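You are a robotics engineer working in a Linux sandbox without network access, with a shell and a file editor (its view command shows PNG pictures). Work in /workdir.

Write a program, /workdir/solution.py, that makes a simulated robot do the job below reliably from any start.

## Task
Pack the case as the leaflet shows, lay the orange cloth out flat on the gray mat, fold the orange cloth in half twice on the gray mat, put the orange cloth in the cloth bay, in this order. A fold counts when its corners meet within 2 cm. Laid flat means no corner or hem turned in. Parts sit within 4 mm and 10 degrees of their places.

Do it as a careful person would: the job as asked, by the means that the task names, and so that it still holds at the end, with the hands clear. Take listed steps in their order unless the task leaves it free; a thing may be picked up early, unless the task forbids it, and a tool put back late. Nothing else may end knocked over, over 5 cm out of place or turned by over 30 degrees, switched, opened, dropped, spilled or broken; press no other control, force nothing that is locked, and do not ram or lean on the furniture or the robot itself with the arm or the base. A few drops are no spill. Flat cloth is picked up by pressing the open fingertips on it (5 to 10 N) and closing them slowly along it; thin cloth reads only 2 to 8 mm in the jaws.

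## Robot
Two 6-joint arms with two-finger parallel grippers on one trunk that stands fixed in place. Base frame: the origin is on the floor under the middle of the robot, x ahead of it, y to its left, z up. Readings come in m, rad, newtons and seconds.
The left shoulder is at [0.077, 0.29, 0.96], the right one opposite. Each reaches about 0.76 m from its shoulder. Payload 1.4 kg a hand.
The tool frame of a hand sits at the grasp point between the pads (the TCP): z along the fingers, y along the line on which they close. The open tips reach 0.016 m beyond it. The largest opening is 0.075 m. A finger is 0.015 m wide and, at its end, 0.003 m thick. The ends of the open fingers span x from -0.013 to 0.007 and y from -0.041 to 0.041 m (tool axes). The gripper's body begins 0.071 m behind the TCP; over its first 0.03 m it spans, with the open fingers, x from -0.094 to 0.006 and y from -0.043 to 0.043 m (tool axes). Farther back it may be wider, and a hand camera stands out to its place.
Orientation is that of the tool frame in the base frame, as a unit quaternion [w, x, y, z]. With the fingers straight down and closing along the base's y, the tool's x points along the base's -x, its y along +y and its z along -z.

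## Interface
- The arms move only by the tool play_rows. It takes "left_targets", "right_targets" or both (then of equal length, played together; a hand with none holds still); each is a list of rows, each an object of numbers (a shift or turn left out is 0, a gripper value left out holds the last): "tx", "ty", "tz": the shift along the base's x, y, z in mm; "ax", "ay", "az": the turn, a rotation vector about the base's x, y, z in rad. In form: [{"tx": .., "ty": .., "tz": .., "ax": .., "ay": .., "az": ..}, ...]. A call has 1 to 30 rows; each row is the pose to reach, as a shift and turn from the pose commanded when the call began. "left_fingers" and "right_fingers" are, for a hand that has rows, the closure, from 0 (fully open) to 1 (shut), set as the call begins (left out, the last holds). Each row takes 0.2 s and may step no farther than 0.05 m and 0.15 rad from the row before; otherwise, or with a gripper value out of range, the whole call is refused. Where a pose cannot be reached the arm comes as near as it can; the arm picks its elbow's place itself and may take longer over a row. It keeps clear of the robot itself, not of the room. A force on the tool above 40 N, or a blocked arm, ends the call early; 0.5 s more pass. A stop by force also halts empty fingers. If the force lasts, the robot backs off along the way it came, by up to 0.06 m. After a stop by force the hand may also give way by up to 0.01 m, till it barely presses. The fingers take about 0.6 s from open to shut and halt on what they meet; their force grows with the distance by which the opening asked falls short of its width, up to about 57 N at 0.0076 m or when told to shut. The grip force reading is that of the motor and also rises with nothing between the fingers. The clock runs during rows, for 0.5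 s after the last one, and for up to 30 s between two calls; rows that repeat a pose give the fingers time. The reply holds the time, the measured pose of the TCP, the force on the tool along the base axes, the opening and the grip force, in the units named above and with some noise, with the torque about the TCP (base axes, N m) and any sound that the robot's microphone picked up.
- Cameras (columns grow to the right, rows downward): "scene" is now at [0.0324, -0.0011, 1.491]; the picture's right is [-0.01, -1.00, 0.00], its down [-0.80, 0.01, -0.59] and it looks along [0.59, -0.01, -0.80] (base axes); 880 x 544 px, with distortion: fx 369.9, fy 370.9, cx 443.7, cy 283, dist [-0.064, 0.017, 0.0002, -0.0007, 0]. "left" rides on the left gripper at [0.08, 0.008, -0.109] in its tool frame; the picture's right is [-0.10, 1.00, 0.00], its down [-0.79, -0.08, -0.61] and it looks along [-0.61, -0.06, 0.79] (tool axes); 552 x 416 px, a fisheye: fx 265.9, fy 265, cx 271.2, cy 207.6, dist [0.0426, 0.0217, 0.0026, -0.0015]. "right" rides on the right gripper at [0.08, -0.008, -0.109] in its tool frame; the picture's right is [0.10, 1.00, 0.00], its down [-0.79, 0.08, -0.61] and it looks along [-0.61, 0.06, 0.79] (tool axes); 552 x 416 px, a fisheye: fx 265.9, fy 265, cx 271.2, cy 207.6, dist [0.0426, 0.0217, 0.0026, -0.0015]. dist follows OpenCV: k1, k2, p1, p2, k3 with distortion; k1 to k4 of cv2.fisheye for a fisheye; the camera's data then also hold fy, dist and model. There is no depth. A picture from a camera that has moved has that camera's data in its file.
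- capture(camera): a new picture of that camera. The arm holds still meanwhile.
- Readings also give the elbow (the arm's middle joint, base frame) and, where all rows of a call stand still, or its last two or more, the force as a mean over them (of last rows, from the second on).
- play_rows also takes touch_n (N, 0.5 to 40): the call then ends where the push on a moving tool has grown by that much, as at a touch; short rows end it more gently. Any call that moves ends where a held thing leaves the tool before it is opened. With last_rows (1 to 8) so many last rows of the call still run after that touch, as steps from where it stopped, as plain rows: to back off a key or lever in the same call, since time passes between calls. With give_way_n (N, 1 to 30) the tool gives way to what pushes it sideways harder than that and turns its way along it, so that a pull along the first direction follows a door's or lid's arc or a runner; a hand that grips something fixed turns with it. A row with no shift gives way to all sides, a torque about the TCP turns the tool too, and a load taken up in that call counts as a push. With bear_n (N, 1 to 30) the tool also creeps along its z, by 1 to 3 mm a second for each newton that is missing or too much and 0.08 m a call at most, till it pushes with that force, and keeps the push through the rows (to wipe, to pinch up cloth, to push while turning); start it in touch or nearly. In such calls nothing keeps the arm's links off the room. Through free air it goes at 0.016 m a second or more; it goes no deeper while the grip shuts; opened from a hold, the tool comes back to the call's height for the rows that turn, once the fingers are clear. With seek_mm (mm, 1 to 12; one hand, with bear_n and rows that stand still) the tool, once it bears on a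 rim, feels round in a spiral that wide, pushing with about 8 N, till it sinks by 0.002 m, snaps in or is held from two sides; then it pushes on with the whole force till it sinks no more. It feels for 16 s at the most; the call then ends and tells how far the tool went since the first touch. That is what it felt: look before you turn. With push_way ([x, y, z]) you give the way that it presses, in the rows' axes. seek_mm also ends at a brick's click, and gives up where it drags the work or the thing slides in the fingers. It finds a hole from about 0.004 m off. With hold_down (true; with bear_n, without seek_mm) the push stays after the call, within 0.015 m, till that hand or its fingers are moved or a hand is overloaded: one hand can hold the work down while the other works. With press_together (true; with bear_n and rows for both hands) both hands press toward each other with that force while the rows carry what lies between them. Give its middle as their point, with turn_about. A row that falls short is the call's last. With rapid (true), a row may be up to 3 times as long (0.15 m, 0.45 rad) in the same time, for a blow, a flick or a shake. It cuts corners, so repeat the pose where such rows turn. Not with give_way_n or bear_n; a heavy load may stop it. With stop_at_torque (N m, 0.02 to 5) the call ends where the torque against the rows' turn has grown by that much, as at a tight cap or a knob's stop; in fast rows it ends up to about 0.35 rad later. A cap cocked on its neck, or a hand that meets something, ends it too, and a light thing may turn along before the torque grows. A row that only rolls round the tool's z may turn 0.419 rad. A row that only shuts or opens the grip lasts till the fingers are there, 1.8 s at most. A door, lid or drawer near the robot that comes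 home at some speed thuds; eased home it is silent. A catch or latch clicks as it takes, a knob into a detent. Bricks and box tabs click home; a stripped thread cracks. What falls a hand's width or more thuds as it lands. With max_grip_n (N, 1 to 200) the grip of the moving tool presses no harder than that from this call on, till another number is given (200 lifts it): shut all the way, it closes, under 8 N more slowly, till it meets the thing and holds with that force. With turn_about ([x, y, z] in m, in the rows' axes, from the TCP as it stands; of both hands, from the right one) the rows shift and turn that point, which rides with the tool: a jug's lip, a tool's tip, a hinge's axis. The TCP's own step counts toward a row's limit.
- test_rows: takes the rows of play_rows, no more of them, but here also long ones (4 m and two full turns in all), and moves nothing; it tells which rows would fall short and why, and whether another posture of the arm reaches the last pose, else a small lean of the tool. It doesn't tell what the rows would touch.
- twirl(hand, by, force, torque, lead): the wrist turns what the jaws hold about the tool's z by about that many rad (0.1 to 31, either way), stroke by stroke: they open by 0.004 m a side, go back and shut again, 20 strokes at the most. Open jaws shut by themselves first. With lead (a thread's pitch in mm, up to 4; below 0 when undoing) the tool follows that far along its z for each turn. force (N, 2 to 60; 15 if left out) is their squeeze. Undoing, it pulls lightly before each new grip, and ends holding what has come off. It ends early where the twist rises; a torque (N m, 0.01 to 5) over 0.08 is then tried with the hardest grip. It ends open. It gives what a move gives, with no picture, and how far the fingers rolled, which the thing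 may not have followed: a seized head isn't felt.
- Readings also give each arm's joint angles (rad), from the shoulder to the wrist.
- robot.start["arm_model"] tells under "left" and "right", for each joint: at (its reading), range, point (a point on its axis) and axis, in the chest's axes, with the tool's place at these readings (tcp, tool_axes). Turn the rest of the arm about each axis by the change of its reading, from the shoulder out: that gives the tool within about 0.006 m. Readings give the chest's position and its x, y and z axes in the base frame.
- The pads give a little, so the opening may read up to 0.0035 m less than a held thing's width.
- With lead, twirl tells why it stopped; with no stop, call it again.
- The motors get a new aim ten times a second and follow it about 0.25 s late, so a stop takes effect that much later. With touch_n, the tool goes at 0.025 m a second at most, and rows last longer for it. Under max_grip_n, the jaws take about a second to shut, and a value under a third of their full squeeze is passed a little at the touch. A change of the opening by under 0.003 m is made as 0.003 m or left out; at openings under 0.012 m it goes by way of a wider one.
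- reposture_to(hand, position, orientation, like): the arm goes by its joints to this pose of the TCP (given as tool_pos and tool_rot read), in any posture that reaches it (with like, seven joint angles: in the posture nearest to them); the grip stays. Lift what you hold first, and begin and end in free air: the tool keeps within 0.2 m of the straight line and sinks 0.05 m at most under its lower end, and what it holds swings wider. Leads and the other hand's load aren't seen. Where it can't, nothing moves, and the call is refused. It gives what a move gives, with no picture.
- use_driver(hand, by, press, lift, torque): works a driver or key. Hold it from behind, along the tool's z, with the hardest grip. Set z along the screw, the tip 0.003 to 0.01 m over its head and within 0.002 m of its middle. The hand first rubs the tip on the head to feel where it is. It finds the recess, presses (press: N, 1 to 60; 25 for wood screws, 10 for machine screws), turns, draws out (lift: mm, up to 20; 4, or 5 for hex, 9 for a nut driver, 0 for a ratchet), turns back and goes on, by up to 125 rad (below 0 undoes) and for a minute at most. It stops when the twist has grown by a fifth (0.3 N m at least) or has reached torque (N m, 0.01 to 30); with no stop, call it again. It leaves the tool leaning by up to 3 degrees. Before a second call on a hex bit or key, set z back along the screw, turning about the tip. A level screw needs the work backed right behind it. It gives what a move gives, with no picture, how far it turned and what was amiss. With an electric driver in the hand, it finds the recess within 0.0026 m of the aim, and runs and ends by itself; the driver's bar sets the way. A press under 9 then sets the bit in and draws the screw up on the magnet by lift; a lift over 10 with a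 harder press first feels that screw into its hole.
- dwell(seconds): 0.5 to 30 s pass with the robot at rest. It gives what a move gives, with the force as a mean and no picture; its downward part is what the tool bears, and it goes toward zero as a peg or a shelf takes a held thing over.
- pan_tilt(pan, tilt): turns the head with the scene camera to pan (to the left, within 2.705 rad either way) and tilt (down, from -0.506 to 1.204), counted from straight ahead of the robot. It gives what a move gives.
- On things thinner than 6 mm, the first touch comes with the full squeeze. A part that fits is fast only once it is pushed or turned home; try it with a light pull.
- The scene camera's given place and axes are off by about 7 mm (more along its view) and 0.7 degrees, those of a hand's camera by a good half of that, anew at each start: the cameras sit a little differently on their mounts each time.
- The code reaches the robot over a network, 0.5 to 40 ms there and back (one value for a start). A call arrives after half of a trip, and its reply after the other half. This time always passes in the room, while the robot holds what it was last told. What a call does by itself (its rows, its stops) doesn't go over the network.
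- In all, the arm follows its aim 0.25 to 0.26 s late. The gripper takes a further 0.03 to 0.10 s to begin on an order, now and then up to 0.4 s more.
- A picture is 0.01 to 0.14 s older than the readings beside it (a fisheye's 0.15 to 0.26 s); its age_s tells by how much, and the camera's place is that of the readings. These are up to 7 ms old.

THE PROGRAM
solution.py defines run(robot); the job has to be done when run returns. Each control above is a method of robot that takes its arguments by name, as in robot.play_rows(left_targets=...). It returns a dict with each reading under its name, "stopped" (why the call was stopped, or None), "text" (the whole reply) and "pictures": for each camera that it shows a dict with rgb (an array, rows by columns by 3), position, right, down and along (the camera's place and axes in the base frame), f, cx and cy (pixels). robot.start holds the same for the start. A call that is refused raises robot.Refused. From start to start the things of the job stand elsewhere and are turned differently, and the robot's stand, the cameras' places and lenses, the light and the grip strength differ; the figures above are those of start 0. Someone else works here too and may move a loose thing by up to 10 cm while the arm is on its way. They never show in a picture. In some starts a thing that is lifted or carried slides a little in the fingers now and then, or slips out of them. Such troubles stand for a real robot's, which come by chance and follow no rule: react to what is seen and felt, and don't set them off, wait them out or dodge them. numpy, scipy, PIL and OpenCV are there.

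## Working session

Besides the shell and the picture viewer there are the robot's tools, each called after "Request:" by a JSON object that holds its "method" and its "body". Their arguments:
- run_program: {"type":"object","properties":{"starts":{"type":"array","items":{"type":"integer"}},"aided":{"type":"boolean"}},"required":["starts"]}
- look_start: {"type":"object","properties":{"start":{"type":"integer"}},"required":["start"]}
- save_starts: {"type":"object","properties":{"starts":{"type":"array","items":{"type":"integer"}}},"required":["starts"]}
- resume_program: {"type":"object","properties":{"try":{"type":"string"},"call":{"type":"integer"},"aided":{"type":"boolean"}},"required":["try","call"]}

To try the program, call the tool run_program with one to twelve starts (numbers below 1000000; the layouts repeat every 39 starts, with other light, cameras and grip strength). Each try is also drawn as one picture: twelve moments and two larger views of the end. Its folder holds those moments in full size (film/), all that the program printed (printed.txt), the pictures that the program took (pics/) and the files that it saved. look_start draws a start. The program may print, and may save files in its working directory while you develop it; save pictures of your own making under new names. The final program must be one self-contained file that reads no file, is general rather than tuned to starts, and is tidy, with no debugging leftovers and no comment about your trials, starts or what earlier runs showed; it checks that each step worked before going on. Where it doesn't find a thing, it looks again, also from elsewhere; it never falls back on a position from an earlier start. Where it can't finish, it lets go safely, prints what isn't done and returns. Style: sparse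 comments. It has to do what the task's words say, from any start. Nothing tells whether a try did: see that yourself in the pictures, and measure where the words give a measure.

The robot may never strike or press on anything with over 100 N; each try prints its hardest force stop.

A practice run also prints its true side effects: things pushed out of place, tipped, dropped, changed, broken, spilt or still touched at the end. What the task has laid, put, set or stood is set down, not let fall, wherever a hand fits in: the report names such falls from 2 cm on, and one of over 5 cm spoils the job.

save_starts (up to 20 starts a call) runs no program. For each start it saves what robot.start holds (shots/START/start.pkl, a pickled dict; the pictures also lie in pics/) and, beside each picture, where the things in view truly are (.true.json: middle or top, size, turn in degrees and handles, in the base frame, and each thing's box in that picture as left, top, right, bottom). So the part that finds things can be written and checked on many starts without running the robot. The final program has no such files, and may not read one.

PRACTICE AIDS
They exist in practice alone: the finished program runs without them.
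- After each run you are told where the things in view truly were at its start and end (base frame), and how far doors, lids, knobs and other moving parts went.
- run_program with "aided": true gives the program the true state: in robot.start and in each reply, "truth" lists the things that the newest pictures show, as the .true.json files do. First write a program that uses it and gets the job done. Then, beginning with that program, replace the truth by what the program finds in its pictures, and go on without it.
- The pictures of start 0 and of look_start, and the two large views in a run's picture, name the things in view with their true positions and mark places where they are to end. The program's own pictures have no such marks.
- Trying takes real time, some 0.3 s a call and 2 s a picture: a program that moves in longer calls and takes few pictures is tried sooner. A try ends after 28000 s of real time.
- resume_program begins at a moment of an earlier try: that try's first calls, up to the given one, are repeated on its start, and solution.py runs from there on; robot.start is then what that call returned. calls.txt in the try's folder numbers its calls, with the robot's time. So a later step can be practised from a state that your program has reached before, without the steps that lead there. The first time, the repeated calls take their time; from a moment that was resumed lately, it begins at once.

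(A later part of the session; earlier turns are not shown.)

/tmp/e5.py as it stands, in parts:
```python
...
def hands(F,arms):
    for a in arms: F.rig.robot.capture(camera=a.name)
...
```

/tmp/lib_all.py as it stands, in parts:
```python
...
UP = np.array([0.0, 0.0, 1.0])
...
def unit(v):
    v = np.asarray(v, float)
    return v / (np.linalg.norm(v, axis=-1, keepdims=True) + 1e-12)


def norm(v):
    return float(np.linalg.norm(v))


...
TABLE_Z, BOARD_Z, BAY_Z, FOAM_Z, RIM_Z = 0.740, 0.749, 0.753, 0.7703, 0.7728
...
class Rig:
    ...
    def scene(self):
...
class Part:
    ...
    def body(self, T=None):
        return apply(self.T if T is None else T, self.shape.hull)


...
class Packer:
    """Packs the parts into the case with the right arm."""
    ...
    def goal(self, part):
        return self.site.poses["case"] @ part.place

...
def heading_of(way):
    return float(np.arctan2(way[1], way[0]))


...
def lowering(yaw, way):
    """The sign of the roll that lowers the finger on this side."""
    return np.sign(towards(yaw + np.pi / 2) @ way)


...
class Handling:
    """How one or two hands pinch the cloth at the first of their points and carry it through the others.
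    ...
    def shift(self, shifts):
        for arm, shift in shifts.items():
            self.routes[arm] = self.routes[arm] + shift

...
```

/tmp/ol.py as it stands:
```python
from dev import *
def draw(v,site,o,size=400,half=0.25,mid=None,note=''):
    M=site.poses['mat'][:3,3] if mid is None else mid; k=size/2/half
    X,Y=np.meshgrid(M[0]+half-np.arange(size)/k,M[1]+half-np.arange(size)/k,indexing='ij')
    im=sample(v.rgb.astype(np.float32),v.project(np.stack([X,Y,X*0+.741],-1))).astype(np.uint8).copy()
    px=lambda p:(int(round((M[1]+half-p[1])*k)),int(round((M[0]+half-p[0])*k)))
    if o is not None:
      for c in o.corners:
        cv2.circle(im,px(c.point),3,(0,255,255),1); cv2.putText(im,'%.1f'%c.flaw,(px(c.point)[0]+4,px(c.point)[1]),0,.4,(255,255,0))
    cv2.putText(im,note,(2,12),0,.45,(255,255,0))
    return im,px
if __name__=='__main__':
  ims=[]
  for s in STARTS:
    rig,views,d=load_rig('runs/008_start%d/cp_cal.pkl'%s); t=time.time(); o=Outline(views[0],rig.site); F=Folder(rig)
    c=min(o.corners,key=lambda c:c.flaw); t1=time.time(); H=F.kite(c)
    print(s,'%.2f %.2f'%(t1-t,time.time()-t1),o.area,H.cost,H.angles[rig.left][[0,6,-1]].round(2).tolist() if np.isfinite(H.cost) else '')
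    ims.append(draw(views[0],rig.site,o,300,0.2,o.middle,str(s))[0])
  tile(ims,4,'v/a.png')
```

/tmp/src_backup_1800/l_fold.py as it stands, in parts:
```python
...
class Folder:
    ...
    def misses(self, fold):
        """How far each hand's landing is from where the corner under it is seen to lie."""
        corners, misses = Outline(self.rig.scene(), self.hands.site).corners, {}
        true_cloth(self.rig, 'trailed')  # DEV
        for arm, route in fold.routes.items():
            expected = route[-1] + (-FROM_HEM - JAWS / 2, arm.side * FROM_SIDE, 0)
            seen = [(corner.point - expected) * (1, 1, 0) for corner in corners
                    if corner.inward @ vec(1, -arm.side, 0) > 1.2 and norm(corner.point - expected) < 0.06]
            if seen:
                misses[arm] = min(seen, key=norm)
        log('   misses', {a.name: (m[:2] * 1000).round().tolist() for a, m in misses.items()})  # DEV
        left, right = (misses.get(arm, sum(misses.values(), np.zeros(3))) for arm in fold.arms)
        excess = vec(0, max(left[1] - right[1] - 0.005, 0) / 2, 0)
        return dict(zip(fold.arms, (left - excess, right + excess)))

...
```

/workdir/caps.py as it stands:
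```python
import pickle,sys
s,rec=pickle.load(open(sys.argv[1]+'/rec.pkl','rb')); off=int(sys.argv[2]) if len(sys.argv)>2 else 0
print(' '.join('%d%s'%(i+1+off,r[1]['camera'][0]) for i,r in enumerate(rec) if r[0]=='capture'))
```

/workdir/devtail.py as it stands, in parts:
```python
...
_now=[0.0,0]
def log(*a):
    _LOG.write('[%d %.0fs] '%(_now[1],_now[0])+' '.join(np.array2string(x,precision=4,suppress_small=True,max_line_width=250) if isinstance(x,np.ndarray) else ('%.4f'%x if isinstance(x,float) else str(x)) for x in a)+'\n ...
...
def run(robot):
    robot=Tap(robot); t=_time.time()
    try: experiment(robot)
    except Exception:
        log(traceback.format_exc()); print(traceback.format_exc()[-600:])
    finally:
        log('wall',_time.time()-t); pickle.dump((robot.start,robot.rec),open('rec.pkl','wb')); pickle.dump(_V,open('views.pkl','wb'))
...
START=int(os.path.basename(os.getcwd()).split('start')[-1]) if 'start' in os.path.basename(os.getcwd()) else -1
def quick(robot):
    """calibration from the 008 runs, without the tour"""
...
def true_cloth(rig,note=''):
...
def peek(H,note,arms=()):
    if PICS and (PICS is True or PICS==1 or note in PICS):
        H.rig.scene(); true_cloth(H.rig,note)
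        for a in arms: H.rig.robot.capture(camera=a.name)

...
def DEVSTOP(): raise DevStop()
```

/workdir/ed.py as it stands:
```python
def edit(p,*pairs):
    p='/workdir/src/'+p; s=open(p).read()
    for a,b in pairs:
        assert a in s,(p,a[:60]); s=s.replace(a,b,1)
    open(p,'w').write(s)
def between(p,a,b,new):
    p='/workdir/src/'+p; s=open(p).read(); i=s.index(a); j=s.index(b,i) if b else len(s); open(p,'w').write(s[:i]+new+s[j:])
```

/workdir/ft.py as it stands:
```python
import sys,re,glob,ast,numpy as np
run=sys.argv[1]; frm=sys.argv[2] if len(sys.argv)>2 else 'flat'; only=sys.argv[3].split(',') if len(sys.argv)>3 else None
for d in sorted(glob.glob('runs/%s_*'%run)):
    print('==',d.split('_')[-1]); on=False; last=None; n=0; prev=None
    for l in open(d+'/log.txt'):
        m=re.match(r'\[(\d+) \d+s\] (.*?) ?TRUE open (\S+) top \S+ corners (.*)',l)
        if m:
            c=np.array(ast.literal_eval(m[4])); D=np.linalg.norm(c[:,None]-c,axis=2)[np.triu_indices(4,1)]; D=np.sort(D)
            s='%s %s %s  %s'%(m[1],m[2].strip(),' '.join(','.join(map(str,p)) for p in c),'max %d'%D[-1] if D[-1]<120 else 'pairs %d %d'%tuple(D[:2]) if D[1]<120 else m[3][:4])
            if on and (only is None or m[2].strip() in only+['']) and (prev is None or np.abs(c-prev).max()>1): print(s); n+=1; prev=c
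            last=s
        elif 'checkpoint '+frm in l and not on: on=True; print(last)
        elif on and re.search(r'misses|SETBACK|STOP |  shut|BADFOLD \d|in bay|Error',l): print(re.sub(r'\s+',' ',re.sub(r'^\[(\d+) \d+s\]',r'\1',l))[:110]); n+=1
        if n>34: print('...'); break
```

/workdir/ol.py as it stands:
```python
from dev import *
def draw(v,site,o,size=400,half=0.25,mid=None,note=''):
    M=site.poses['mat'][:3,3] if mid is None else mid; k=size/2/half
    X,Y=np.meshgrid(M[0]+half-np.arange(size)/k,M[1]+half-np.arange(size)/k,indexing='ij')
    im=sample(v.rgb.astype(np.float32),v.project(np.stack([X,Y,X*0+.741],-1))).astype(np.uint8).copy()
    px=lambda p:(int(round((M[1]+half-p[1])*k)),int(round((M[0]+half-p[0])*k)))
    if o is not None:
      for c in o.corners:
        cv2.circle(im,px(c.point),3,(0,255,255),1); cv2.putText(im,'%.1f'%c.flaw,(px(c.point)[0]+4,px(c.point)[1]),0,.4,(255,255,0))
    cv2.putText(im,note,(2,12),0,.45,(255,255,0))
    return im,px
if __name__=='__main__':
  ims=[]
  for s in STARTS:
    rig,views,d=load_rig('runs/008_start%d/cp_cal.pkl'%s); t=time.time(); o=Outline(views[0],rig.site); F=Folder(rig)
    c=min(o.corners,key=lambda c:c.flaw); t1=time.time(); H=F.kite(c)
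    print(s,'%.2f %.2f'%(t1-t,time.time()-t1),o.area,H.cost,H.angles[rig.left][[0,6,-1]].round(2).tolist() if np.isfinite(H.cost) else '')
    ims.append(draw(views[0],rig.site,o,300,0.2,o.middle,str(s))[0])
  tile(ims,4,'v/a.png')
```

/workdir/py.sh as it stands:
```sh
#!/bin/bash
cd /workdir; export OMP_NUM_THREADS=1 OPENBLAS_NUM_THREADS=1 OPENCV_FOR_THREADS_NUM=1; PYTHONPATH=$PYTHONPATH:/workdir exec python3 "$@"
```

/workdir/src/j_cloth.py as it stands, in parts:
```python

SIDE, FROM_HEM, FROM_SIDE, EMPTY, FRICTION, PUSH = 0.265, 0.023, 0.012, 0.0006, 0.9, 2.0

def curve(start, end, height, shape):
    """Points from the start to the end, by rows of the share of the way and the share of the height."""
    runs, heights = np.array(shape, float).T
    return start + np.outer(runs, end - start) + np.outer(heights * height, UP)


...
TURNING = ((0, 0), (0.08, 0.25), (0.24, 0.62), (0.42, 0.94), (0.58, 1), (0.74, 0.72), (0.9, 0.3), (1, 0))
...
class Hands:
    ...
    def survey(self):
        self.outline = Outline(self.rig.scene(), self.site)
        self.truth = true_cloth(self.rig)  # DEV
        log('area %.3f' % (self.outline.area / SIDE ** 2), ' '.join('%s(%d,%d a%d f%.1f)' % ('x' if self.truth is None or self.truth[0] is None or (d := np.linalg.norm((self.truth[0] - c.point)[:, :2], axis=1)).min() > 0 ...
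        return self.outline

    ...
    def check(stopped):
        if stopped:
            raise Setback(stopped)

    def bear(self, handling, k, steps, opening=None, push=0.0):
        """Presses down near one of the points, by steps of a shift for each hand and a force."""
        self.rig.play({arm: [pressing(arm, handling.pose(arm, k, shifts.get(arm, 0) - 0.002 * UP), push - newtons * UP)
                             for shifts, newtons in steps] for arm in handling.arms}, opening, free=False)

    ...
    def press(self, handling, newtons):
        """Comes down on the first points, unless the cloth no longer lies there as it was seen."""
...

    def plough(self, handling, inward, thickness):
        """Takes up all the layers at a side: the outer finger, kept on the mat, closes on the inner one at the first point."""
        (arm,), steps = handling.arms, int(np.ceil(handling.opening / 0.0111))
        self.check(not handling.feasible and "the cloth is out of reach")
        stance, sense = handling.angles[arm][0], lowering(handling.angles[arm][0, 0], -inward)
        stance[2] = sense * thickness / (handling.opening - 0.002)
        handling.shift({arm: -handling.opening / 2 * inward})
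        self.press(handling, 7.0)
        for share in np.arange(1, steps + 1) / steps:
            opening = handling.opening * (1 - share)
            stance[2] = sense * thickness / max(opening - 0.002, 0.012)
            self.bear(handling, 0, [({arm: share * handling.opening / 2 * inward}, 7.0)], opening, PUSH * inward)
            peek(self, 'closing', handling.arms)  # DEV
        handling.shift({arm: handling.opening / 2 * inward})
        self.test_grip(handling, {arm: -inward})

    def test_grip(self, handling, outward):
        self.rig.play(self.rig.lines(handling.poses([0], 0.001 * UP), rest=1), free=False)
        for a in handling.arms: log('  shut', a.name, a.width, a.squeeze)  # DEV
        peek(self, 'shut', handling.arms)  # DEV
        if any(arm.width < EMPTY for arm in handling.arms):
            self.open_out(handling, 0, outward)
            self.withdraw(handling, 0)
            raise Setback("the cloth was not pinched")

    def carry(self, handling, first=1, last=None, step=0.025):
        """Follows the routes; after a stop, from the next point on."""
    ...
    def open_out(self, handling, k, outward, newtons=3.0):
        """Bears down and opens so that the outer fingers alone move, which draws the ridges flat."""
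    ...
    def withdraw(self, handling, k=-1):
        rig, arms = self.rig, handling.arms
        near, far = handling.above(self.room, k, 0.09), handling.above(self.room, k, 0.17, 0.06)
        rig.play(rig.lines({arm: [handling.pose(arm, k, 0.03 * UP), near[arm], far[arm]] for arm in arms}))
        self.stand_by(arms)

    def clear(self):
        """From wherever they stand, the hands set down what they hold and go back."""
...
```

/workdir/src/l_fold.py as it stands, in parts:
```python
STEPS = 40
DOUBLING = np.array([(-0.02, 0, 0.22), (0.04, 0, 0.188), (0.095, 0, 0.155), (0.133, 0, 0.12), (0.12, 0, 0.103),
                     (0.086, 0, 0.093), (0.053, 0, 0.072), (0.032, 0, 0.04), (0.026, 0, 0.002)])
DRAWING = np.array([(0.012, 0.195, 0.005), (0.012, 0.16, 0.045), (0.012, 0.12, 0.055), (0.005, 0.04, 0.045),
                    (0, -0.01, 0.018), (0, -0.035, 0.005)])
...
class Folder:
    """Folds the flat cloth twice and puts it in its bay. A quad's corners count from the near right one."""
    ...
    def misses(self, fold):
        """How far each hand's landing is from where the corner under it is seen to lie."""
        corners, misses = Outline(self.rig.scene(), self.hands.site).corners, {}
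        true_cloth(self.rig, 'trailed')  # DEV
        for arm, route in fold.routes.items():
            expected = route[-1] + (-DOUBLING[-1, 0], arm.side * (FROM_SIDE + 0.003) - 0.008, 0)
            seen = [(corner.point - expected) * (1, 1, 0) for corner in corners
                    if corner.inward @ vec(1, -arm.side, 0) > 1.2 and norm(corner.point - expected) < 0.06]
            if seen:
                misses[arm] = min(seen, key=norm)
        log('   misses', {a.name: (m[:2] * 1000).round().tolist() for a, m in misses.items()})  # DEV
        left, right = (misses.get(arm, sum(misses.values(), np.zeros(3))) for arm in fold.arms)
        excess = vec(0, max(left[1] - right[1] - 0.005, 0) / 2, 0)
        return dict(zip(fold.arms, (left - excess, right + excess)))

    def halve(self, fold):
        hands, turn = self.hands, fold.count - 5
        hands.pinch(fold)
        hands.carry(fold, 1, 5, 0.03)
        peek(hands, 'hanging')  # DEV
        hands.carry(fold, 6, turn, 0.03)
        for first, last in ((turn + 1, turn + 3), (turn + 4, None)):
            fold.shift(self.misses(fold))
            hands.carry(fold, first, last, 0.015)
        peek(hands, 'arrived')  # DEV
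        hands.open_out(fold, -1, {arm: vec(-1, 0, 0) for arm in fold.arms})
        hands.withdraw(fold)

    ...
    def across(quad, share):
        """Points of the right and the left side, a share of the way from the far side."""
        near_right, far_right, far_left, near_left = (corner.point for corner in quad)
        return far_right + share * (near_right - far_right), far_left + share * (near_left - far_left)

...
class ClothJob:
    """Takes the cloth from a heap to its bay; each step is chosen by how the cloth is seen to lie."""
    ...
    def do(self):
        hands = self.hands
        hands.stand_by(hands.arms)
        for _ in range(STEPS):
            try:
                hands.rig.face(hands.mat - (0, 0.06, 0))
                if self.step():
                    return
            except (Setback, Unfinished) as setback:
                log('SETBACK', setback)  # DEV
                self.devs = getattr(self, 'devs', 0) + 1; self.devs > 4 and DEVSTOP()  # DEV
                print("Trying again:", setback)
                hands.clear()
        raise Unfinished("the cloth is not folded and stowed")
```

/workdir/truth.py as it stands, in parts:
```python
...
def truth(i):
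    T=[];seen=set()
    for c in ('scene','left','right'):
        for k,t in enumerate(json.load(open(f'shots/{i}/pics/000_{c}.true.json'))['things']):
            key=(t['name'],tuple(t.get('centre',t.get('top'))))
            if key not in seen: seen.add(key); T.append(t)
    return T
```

```bash
cd /workdir; python3 ft.py 038 flat arrived,opened,shut,swept,bay,trailed
```

```text
== start11
== start14
78  125,96,4 127,-168,1 -134,-180,2 -132,84,1  0.96
86 shut left 0.0020 19.8000 
86 shut right 0.0022 7.3000 
87 shut 117,94,4 118,-168,1 -114,-180,1 -118,81,1  0.91
92 trailed -109,120,1 -112,-141,4 36,-156,101 27,108,96  0.57
92 misses {'left': [-21.0, 17.0], 'right': [-28.0, 20.0]} 
94 trailed -121,122,1 -104,-138,4 -81,-134,44 -83,121,36  pairs 46 51
94 misses {'left': [-12.0, 3.0], 'right': [8.0, 2.0]} 
96 arrived -123,122,1 -104,-138,4 -80,-131,7 -103,125,1  pairs 20 25
100 opened -139,119,1 -97,-140,2 -105,-131,0 -128,122,1  pairs 11 12
106  -138,118,1 -96,-141,4 -104,-134,1 -129,121,2  pairs 9 11
122 shut left 0.0022 57.8000 
123 shut -136,114,1 -85,-142,7 -95,-137,1 -128,116,2  pairs 8 12
126 arrived -139,111,1 -96,106,45 -79,123,3 -133,113,2  max 61
131 swept -139,111,1 -127,112,3 -77,122,5 -133,113,2  max 63
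155 shut right 0.0070 43.9000 
156 shut -142,129,1 -124,113,8 -79,134,7 -136,130,3  max 63
161 arrived 0,-226,14 17,-252,21 62,-241,20 8,-227,15  max 64
165 opened 1,-228,14 16,-256,19 62,-243,19 9,-229,15  max 63
171 bay 1,-228,14 16,-254,19 62,-244,19 9,-229,15  max 63
171 in bay 0.2576 [-0.0694 -0.0541] [0.0683 0.0946] [0.1261 0.1364 0.134 0.1405] 
== start19
78  95,100,1 104,-161,1 -154,-187,1 -169,81,1  0.98
86 shut left 0.0020 16.0000 
86 shut right 0.0017 49.3000 
87 shut 89,96,1 95,-167,1 -142,-188,0 -153,79,1  0.93
92 trailed -157,88,4 -156,-174,1 -20,-181,89 -20,76,97  0.58
92 misses {'left': [-21.0, 13.0], 'right': [-21.0, 16.0]} 
94 trailed -167,90,4 -150,-172,1 -125,-163,32 -133,93,31  pairs 40 43
94 misses {'left': [-10.0, 3.0], 'right': [6.0, 2.0]} 
96 arrived -173,89,4 -150,-171,2 -131,-159,1 -151,96,1  pairs 22 23
100 opened -180,88,2 -144,-172,1 -150,-162,1 -165,94,1  pairs 11 16
106  -181,87,2 -144,-173,2 -148,-168,1 -171,94,2  pairs 6 12
116 STOP stopped in row 1 (left hand): the held thing left the tool; the commanded pose is now the measured on
122 shut left 0.0020 49.7000 
123 shut -178,80,2 -135,-176,2 -152,-174,1 -169,86,2  pairs 10 17
126 arrived -178,86,2 -170,82,8 -187,80,1 -172,92,3  max 19
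131 swept -179,85,1 -176,78,7 -189,78,1 -173,91,2  max 20
149 STOP stopped in row 1 (right hand): the held thing left the tool; the commanded pose is now the measured o
155 shut right 0.0022 49.8000 
156 shut -184,108,2 -180,88,6 -194,92,1 -180,111,3  max 23
161 arrived -11,-240,15 -5,-261,18 -18,-256,14 -8,-239,16  max 22
165 opened -11,-240,15 -6,-259,18 -19,-255,15 -8,-239,16  max 20
171 in bay 0.2650 [-0.0813 -0.057 ] [0.0605 0.086 ] [0.1278 0.1335 0.131 0.1419] 
== start7
87  123,161,1 133,-104,1 -127,-123,1 -138,142,1  0.98
95 shut left 0.0016 57.1000 
95 shut right 0.0016 57.0000 
96 shut 118,155,1 121,-109,1 -118,-122,0 -126,142,1  0.93
101 trailed -121,164,1 -121,-97,4 19,-106,88 20,156,95  0.59
101 misses {'left': [-28.0, 10.0], 'right': [-24.0, 14.0]} 
103 trailed -132,167,1 -115,-95,5 -88,-84,38 -97,169,35  pairs 44 48
103 misses {'left': [-12.0, 3.0], 'right': [6.0, 2.0]} 
105 arrived -136,166,2 -114,-95,4 -95,-84,2 -117,170,1  pairs 19 22
109 opened -147,165,1 -113,-96,1 -116,-84,1 -134,170,1  pairs 12 13
115  -147,164,1 -112,-97,1 -115,-91,1 -136,170,1  pairs 6 12
131 shut left 0.0021 8.4000 
132 shut -145,161,1 -106,-96,11 -124,-94,1 -134,167,1  pairs 12 20
135 arrived -145,161,1 -137,154,7 -160,149,1 -135,168,2  max 31
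140 swept -145,161,1 -136,149,4 -160,148,1 -135,168,2  max 32
145 BADFOLD 2 
```

```bash
cd /workdir; for s in 7 14 19; do python3 caps.py runs/038_start$s | tail -1 | tr ' ' '\n' | awk '{n=$0+0} n>=106' | tr '\n' ' '; echo; done; cat rsheet.py; grep -E "pressed|STOP" runs/038_start{7,14,19}/log.txt | awk -F'[][ ]+' '$2>108' | cut -c1-150
```

```text
109s 110l 111r 115s 119l 123s 124l 126s 127l 129s 130l 132s 133l 135s 140s 141l 145s 
106s 110l 114s 115l 117s 118l 120s 121l 123s 124l 126s 131s 132l 136s 140r 144s 145r 147s 148r 150s 151r 153s 154r 156s 157r 161s 165s 166r 171s 
106s 110l 114s 115l 117s 118l 120s 121l 123s 124l 126s 131s 132l 136s 140r 144s 145r 147s 148r 150s 151r 153s 154r 156s 157r 161s 165s 166r 171s 
import sys,cv2,pickle,numpy as np
# rsheet.py run out cols size call[:x0,y0,x1,y1] ...   (call numbers as in log.txt, from rec.pkl; env OFF = first call of a resumed run)
import os
run,out,cols,size=sys.argv[1],sys.argv[2],int(sys.argv[3]),int(sys.argv[4]); off=int(os.environ.get('OFF',0))
start,rec=pickle.load(open(run+'/rec.pkl','rb')); ims=[]; crop=None
args=sys.argv[5:]
if args and args[0]=='all': args=[str(i+1+off)+(args[1] if len(args)>1 else '') for i,r in enumerate(rec) if r[0]=='capture']
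for n in args:
    if ':' in n: n,c=n.split(':'); crop=list(map(int,c.split(','))) if c else None
    im=list(rec[int(n)-1-off][2]['pictures'].values())[0]['rgb'][...,::-1]
    if crop: im=im[crop[1]:crop[3],crop[0]:crop[2]]
    h=size*3//4; s=min(size/im.shape[1],h/im.shape[0]); im=cv2.resize(np.ascontiguousarray(im),None,fx=s,fy=s,interpolation=cv2.INTER_AREA if s<1 else cv2.INTER_CUBIC)
    o=np.zeros((h,size,3),np.uint8); o[:im.shape[0],:im.shape[1]]=im[:h,:size]; cv2.putText(o,n,(3,14),0,.5,(0,255,255),1); ims.append(o)
while len(ims)%cols: ims.append(ims[0]*0)
cv2.imwrite(out,np.vstack([np.hstack(ims[i:i+cols]) for i in range(0,len(ims),cols)]))
runs/038_start7/log.txt:[121 216s]   pressed left miss [-0.2 -1.4 -1.1] F [-0.5  1.9 10.2]
runs/038_start7/log.txt:    if self.folds: log('BADFOLD', self.folds); DEVSTOP()  # DEV
runs/038_start7/log.txt:  File "solution.py", line 2671, in DEVSTOP
runs/038_start7/log.txt:    def DEVSTOP(): raise DevStop()
runs/038_start14/log.txt:[112 196s]   pressed left miss [ 1.2 -1.  -1.2] F [0.3 1.7 9.3]
runs/038_start14/log.txt:[142 235s]   pressed right miss [-0.  -1.8 -1. ] F [-4.4 -5.4 11.1]
runs/038_start19/log.txt:[112 206s]   pressed left miss [-0.3  0.5 -0.4] F [-0.8  1.7 10.1]
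runs/038_start19/log.txt:[116 208s]   STOP stopped in row 1 (left hand): the held thing left the tool; the commanded pose is now the measured one
runs/038_start19/log.txt:[142 245s]   pressed right miss [-0.1 -1.  -1.1] F [ 1.1  2.7 10.5]
runs/038_start19/log.txt:[149 250s]   STOP stopped in row 1 (right hand): the held thing left the tool; the commanded pose is now the measured one
```

```bash
cd /workdir; C=":150,150,400,337"; python3 rsheet.py runs/038_start14 v/a.png 4 380 115$C 118 121 124 145 148 151 157; python3 rsheet.py runs/038_start19 v/b.png 4 380 115$C 118 121 124 145 148 151 157; python3 rsheet.py runs/038_start7 v/c.png 4 380 124$C 127 130 133; python3 -c "
import cv2,numpy as np
cv2.imwrite('v/a.png',np.vstack([cv2.imread('v/%s.png'%k) for k in 'abc']))"
```

```text
(no output)
```

View /workdir/v/a.png

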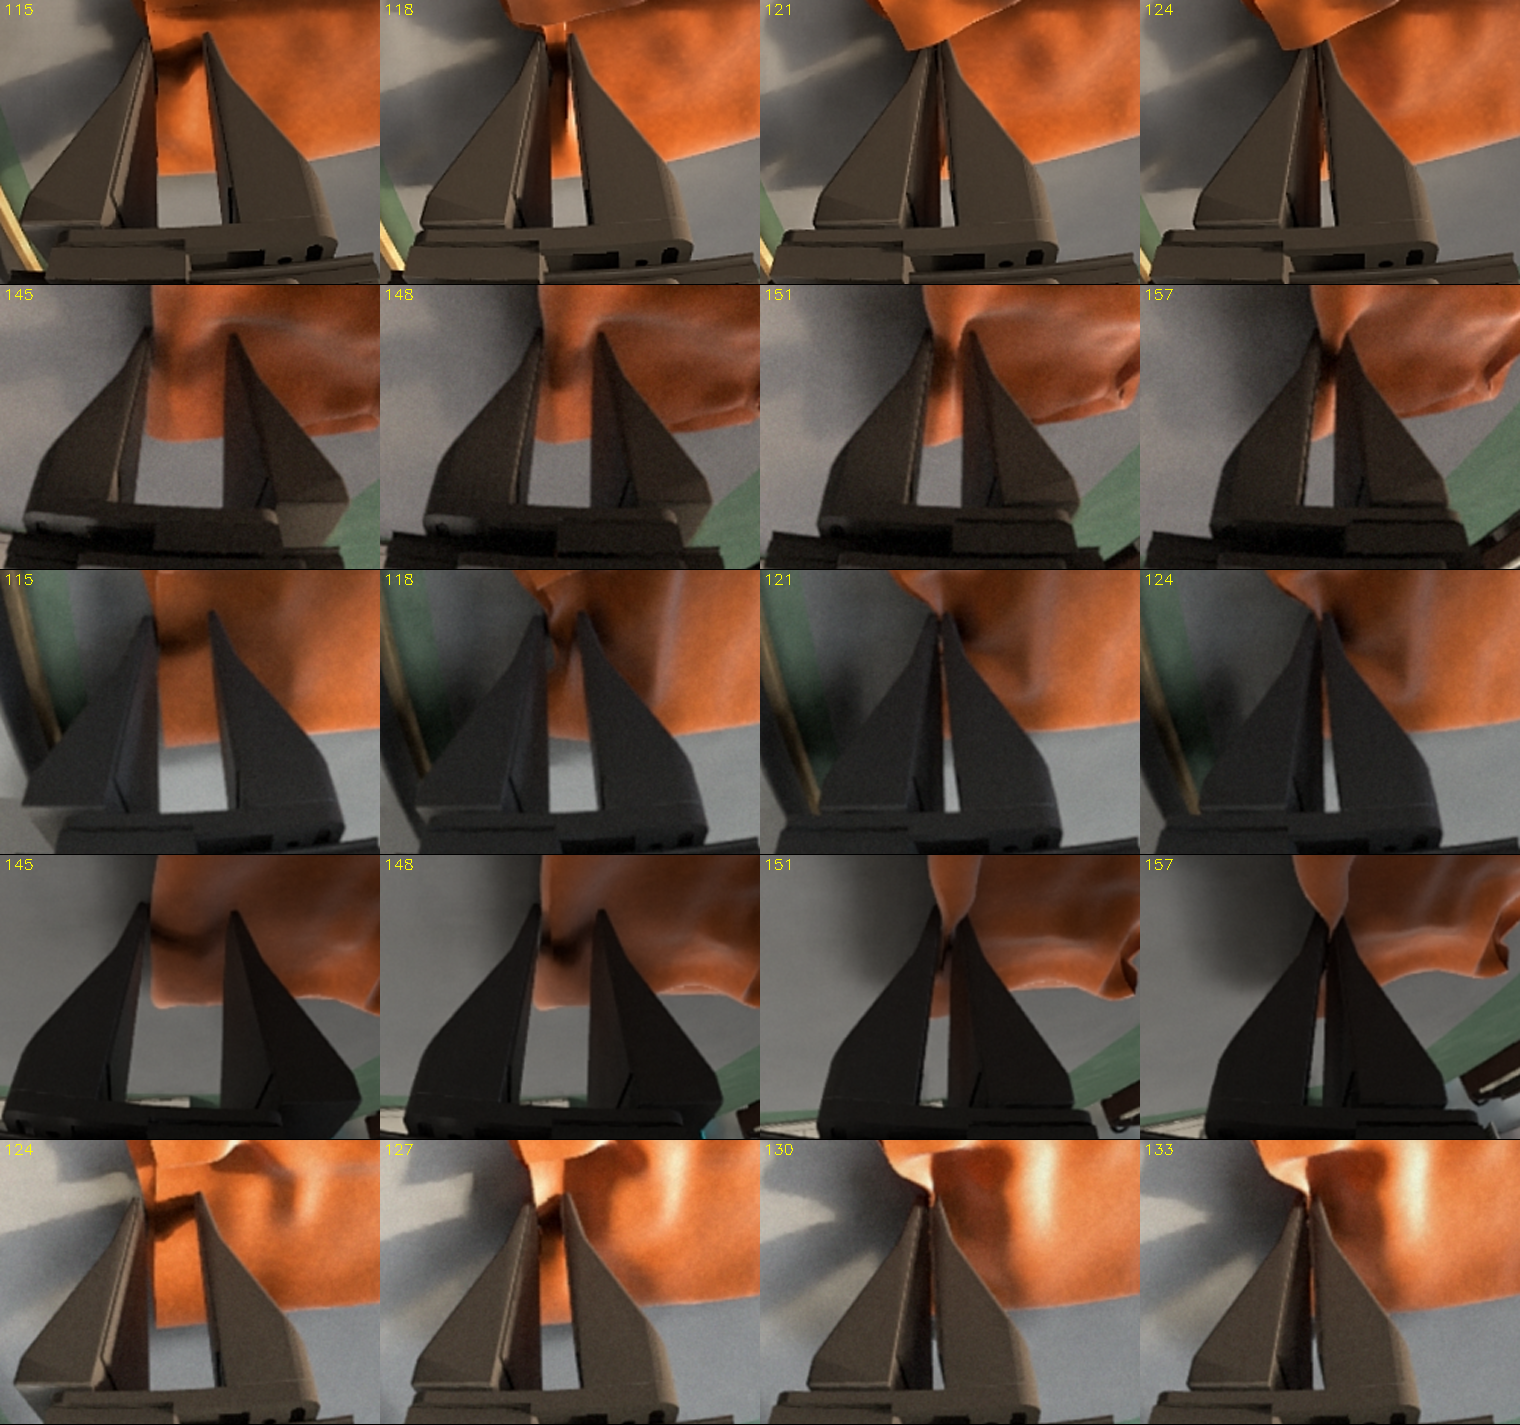

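```bash
cd /workdir; HALF=0.16 NOC=1 ./py.sh osheet.py v/a.png 4 380 038_start14:106,136 038_start19:106,136 038_start7:115,145 038_start19:171 038_start14:171; python3 rsheet.py runs/038_start14 v/b.png 4 380 101 102 110 127 2>&1 | tail -1;  python3 caps.py runs/038_start14 | tail -1 | tr ' ' '\n' | awk '{n=$0+0} n>=86 && n<=106' | tr '\n' ' '; grep -E "area 0.4" runs/038_start{7,14,19}/log.txt | cut -c1-190 | tail -3
```

```text
IndexError: list index out of range
87s 88l 89r 92s 94s 96s 100s 101l 102r 106s runs/038_start14/log.txt:[106 181s] area 0.470 2(-106,-135 a99 f1.6) x(17,-130 a92 f0.3) x(-5,138 a85 f0.4) 0(-137,116 a99 f0.7) [124 270 133 254]
```

View /workdir/v/a.png

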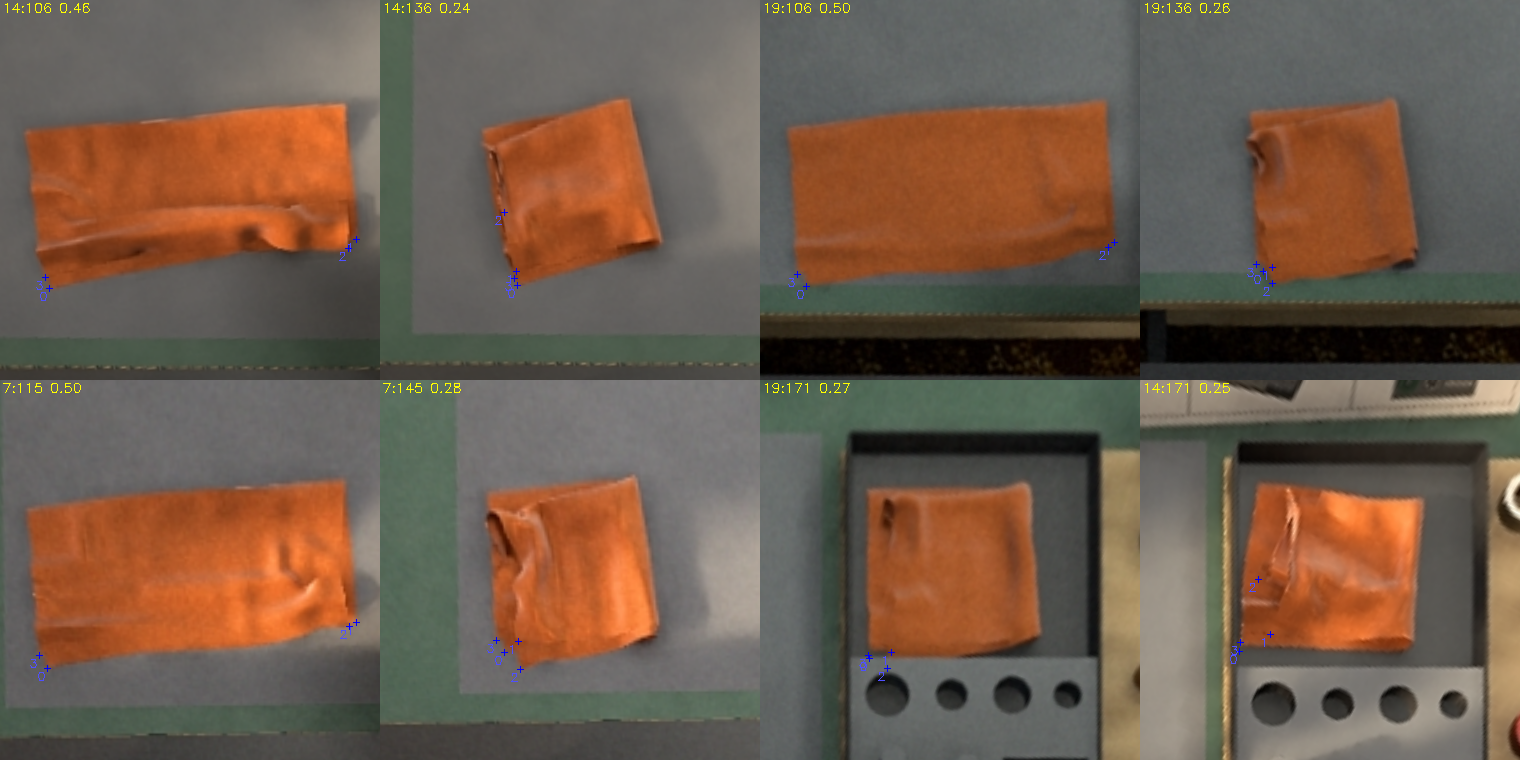

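```bash
cd /workdir
grep -E "area|DO |SETBACK|gains|stretch" runs/038_start11/log.txt | sed 's/  */ /g; s/^\[\([0-9]*\) [0-9]*s\]/\1/' | awk '{ if ($2=="area") {printf "\n%s a%s %s %s %s %s", $1,$3,$(NF-3),$(NF-2),$(NF-1),$NF} else if ($2=="gains") {printf " | g %s%s%s%s",$3,$4,$5,$6} else {printf " | %s %s %s", $2,$3,substr($4,1,5)} }' | cut -c1-100 | head -44; ./sv.sh 038 2>&1 | tail -1; cat sv.sh
```

```text
6 a0.312 f4.9) 3(-97,141 a94 f0.7) | DO lay 4.220
40 a0.598 [218 252 239 129] | DO drag 4.788
53 a0.513 f3.2) 2(86,135 a79 f1.1) | DO lay -1.70
83 a0.741 [226 157 245 254] | DO lay 6.839
111 a0.810 [235 232 243 242] | g [22,31,87,44]
122 a0.903 [250 232 246 247] | DO lay 5.555
150 a0.890 [244 266 199 251] | DO lay 5.359
178 a0.891 f0.3) 2(-143,176 a69 f2.4) | DO lay 7.202
206 a0.891 [212 233 245 261] | DO lay 4.021
235 a0.882 [227 264 198 259] | DO lay 3.942
263 a0.842 [233 234 202 259] | DO lay 5.826
291 a0.820 f0.8) 2(-136,173 a102 f0.9) | DO lay 5.807
319 a0.829 [231 265 170 264] | DO lay 5.689
347 a0.810 [220 234 218 260] | g [4,47,85,56]
358 a0.914 [240 229 238 266] | g [19,29,35,34]
369 a0.911 [243 268 200 266] | DO lay 4.429
397 a0.909 f0.7) 2(-134,185 a102 f1.1) | DO lay 6.234
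425 a0.898 f0.5) 2(-134,183 a97 f1.0) | DO lay 6.029
453 a0.858 [226 268 191 255] | DO lay 4.245
481 a0.853 [234 263 192 265] | DO lay 3.606
509 a0.872 [231 228 227 264] | g [0,38,85,50]
520 a0.918 [242 267 198 263] | DO lay 4.431
548 a0.884 [225 227 239 260] | g [3,44,81,38]
559 a0.925 [242 266 196 261] | DO lay 4.259
587 a0.881 [228 230 233 262] | DO lay 4.320 | stretch 0.2310 behin
616 a0.846 [221 249 206 263] | DO lay 3.611
644 a0.872 [224 250 214 260] | DO lay 4.320 | stretch 0.2310 behin
673 a0.877 [226 233 231 261] | g [55,57,31,33]
684 a0.923 [258 230 238 268] | g [3,10,39,34]
695 a0.935 [256 235 238 267] | g [10,11,31,32]
706 a0.932 [254 234 253 263] | g [16,21,30,13]
717 a0.938 [256 236 246 265] | g [16,20,28,19]
728 a0.936 [256 235 246 265] | g [17,19,29,20]
739 a0.932 [254 235 246 265] | g [17,18,29,21]
750 a0.941 [253 235 249 265] | g [17,19,29,18]
761 a0.937 [255 236 247 266] | DO lay 3.840
789 a0.904 [234 232 248 263] | g [1,35,68,25]
800 a0.927 [243 233 249 261] | g [16,33,31,18]
811 a0.945 [258 233 246 267] | g [2,10,33,25]
822 a0.942 [256 233 247 265] | g [9,12,31,24]
ValueError: invalid literal for int() with base 10: '038_start11:6,40,53,83,111,122,150,178,206,235,263,291,319,347,358,369,397,425,453,481,509,520,548,559,587,616,644,673,684,695,706,717,728,739,750,761,789,800,811,822'
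#!/bin/bash
# sv.sh RUNNO cols size : top-down views at the surveys (area lines) of each start
a=""; for d in runs/$1_*; do c=$(grep -E "s\]  TRUE" $d/log.txt | sed 's/^\[\([0-9]*\) .*/\1/' | tail -${LAST:-99} | tr '\n' ',' | sed 's/,$//'); a="$a $(basename $d):$c"; done
rm -f v/a.png; ./py.sh osheet.py v/a.png $2 $3 $a 2>&1 | tail -3
```

```bash
cd /workdir; HALF=0.2 ./py.sh osheet.py v/a.png 5 304 038_start11:83,111,122,150,178,206,263,358,369,520,587,706,761,789,822 2>&1 | tail -1
```

```text
(no output)
```

View /workdir/v/a.png

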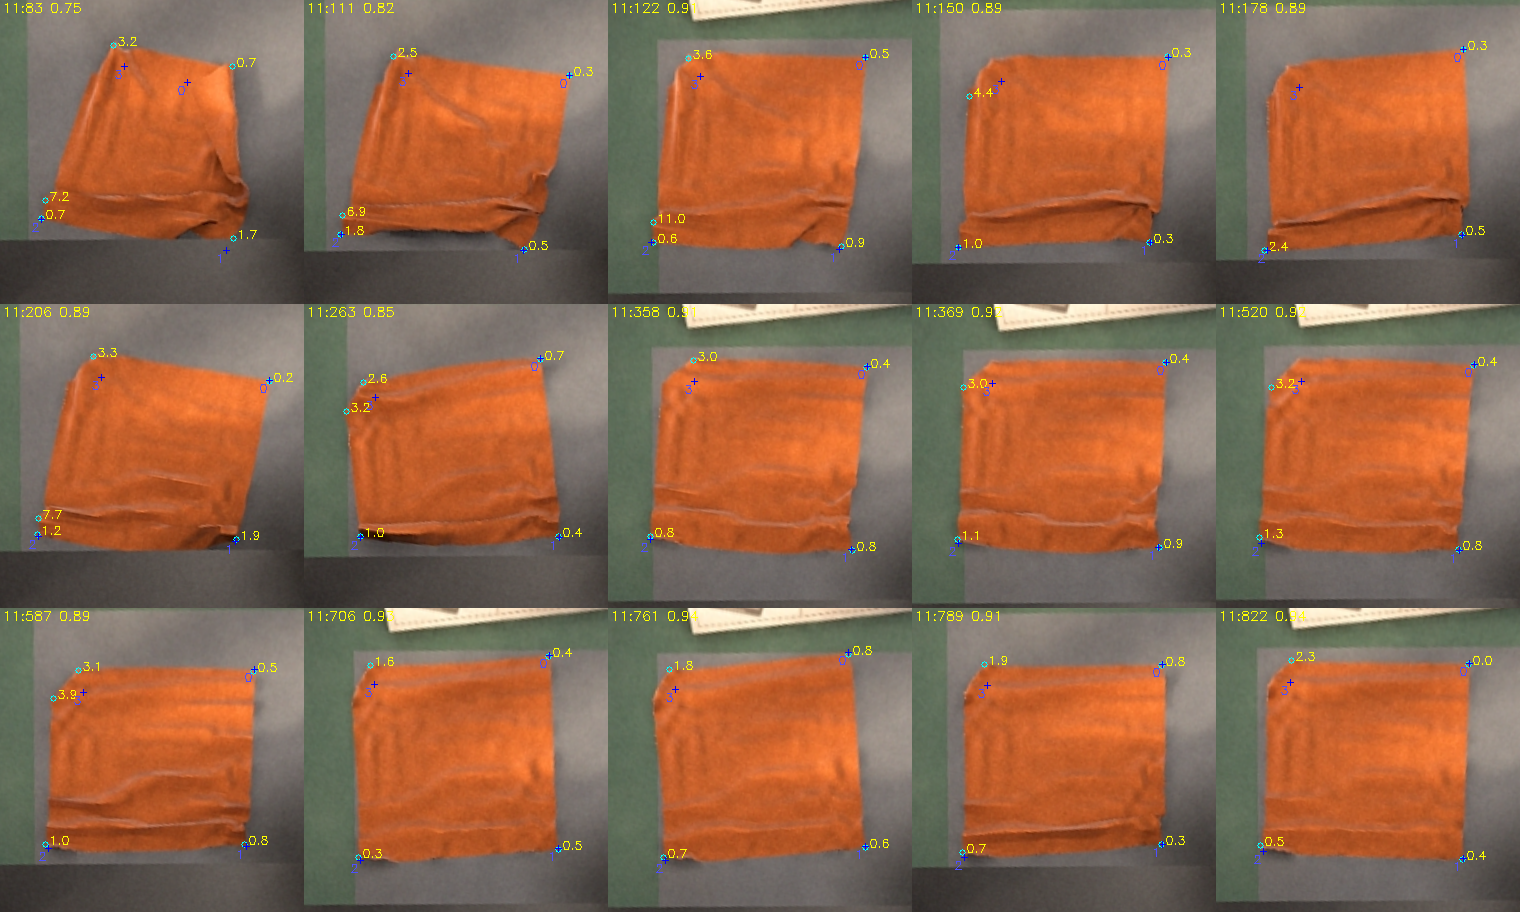

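```bash
cd /workdir; cat > e_tmp.py <<'E'
from ed import *
between('l_fold.py','DOUBLING =','DRAWING =','''DOUBLING = np.array([(-0.02, 0, 0.22), (0.04, 0, 0.188), (0.1, 0, 0.158), (0.144, 0, 0.125), (0.137, 0, 0.099),
                     (0.107, 0, 0.079), (0.062, 0, 0.052), (0.025, 0, 0.021), (0.019, 0, 0.002)])
''')
edit('l_fold.py',
("arm.side * (FROM_SIDE + 0.003) - 0.008, 0)","arm.side * FROM_SIDE, 0)"),
("""        for first, last in ((turn + 1, turn + 3), (turn + 4, None)):
            fold.shift(self.misses(fold))
            hands.carry(fold, first, last, 0.015)
""","""        fold.shift(self.misses(fold))
        hands.carry(fold, turn + 1, step=0.015)
"""),
("        for _ in range(STEPS):\n","        for _ in range(STEPS):\n            _now[0] - T0[0] > LIMIT and DEVSTOP()  # DEV\n"),
)
between('j_cloth.py','    def plough(','    def test_grip(','''    def plough(self, handling, inward, thickness):
        """Takes up all the layers at a side: the outer finger, skimming the mat, closes on the inner one at the first point."""
        (arm,), wide = handling.arms, handling.opening
        self.check(not handling.feasible and "the cloth is out of reach")
        openings = np.r_[np.linspace(wide, 0.0125, round((wide - 0.0125) / 0.009) + 1), 0]
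        stance = handling.angles[arm][0]
        rolls = lowering(stance[0], -inward) * thickness / np.maximum(openings - 0.0015, 0.012)
        stance[2] = rolls[0]
        handling.shift({arm: -wide / 2 * inward})
        self.press(handling, FORCE)
        for opening, stance[2] in zip(openings[1:], rolls[1:]):
            self.bear(handling, 0, [({arm: (wide - opening) / 2 * inward}, FORCE)], opening, PUSH * inward)
            peek(self, 'closing', handling.arms)  # DEV
        handling.shift({arm: wide / 2 * inward})
        self.test_grip(handling, {arm: -inward})

''')
edit('j_cloth.py',("FRICTION, PUSH = 0.265, 0.023, 0.012, 0.0006, 0.9, 2.0","FRICTION, PUSH, FORCE = 0.265, 0.023, 0.012, 0.0006, 0.9, 2.0, 7.0"))
E
python3 e_tmp.py; cat >> devtail.py <<'E'
T0=[0.0]; LIMIT=520
def packed_bodies(rig):
    P=Packer(rig); return [p.body(P.goal(p))[::3] for p in P.parts]
E
cat > /tmp/x.py <<'E'
PICS=()
CONF=[(0.03,0.0013,7.0),(0.04,0.0013,7.0),(0.04,0.0008,7.0),(0.04,0.0018,12.0)]
def trial(self,quad):
    global FORCE
    H=self.hands; arm=self.rig.left; n={7:0,14:1,19:2,4:3}.get(START,0)
    for i,(way,share) in enumerate([(1,.52),(-1,.52),(1,.28),(-1,.28),(1,.72),(-1,.72)]):
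        J,h,FORCE=CONF[(n+i//2+2*(i%2))%4]
        try:
            if i:
                quad=H.survey().quad()
                if not quad: log('NOQUAD'); return
            start,end=self.across(quad,share)[::way]; into=unit(end-start)
            route=curve(start+(J-0.004)*into,end-0.02*into+0.008*UP,0.1,TURNING)[:4]
            route=np.vstack([route,route[2],route[1]+(0,0,0),route[0]+0.002*UP])
            f=Handling(self.room,{arm:route},{arm:heading_of(into)},opening=J,slack=0.15)
            c0=H.truth[0]; H.plough(f,into,h); w=(arm.width,arm.squeeze); self.rig.robot.capture(camera='left'); pic=_now[1]
            H.carry(f,1,3,step=0.02); self.rig.scene(); c=true_cloth(self.rig,'up')[0]
            k=np.argsort(c0[:,1]*way)[:2]; k=k[np.argsort(c0[k,2])]
            log('RESULT',way,share,(J,h,FORCE),'w %.1f@%d'%(w[0]*1000,w[1]),'then %.1f'%(arm.width*1000),'z',((c[k,2]-TABLE_Z)*1000).astype(int),'moved',(way*(c-c0)[k,1]*1000).astype(int),'gap %d -> %d'%(norm(c0[k[0]]-c0[k[1]])*1000,norm(c[k[0]]-c[k[1]])*1000),'pic',pic)
            H.carry(f,4,step=0.02); H.open_out(f,-1,{arm:-into}); H.withdraw(f)
        except (Setback,Unfinished) as e:
            log('RESULT',way,share,(J,h,FORCE),'SETBACK',e); H.clear()
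def experiment(robot):
    rig=quick(robot)
    def stop(self,quad): trial(self,quad); DEVSTOP()
    Folder.quarter=stop
    try: ClothJob(rig,packed_bodies(rig)).do()
    except DevStop: pass
E
sed -i 's/^T0=\[0.0\]; LIMIT=520/T0=[0.0]; LIMIT=420/' devtail.py; sed -i 's/^    try: experiment(robot)$/    try: experiment(robot)\n    except DevStop: log("DEVSTOP")/' devtail.py; ./mk.sh /tmp/x.py
```

```text
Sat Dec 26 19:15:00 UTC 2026
```

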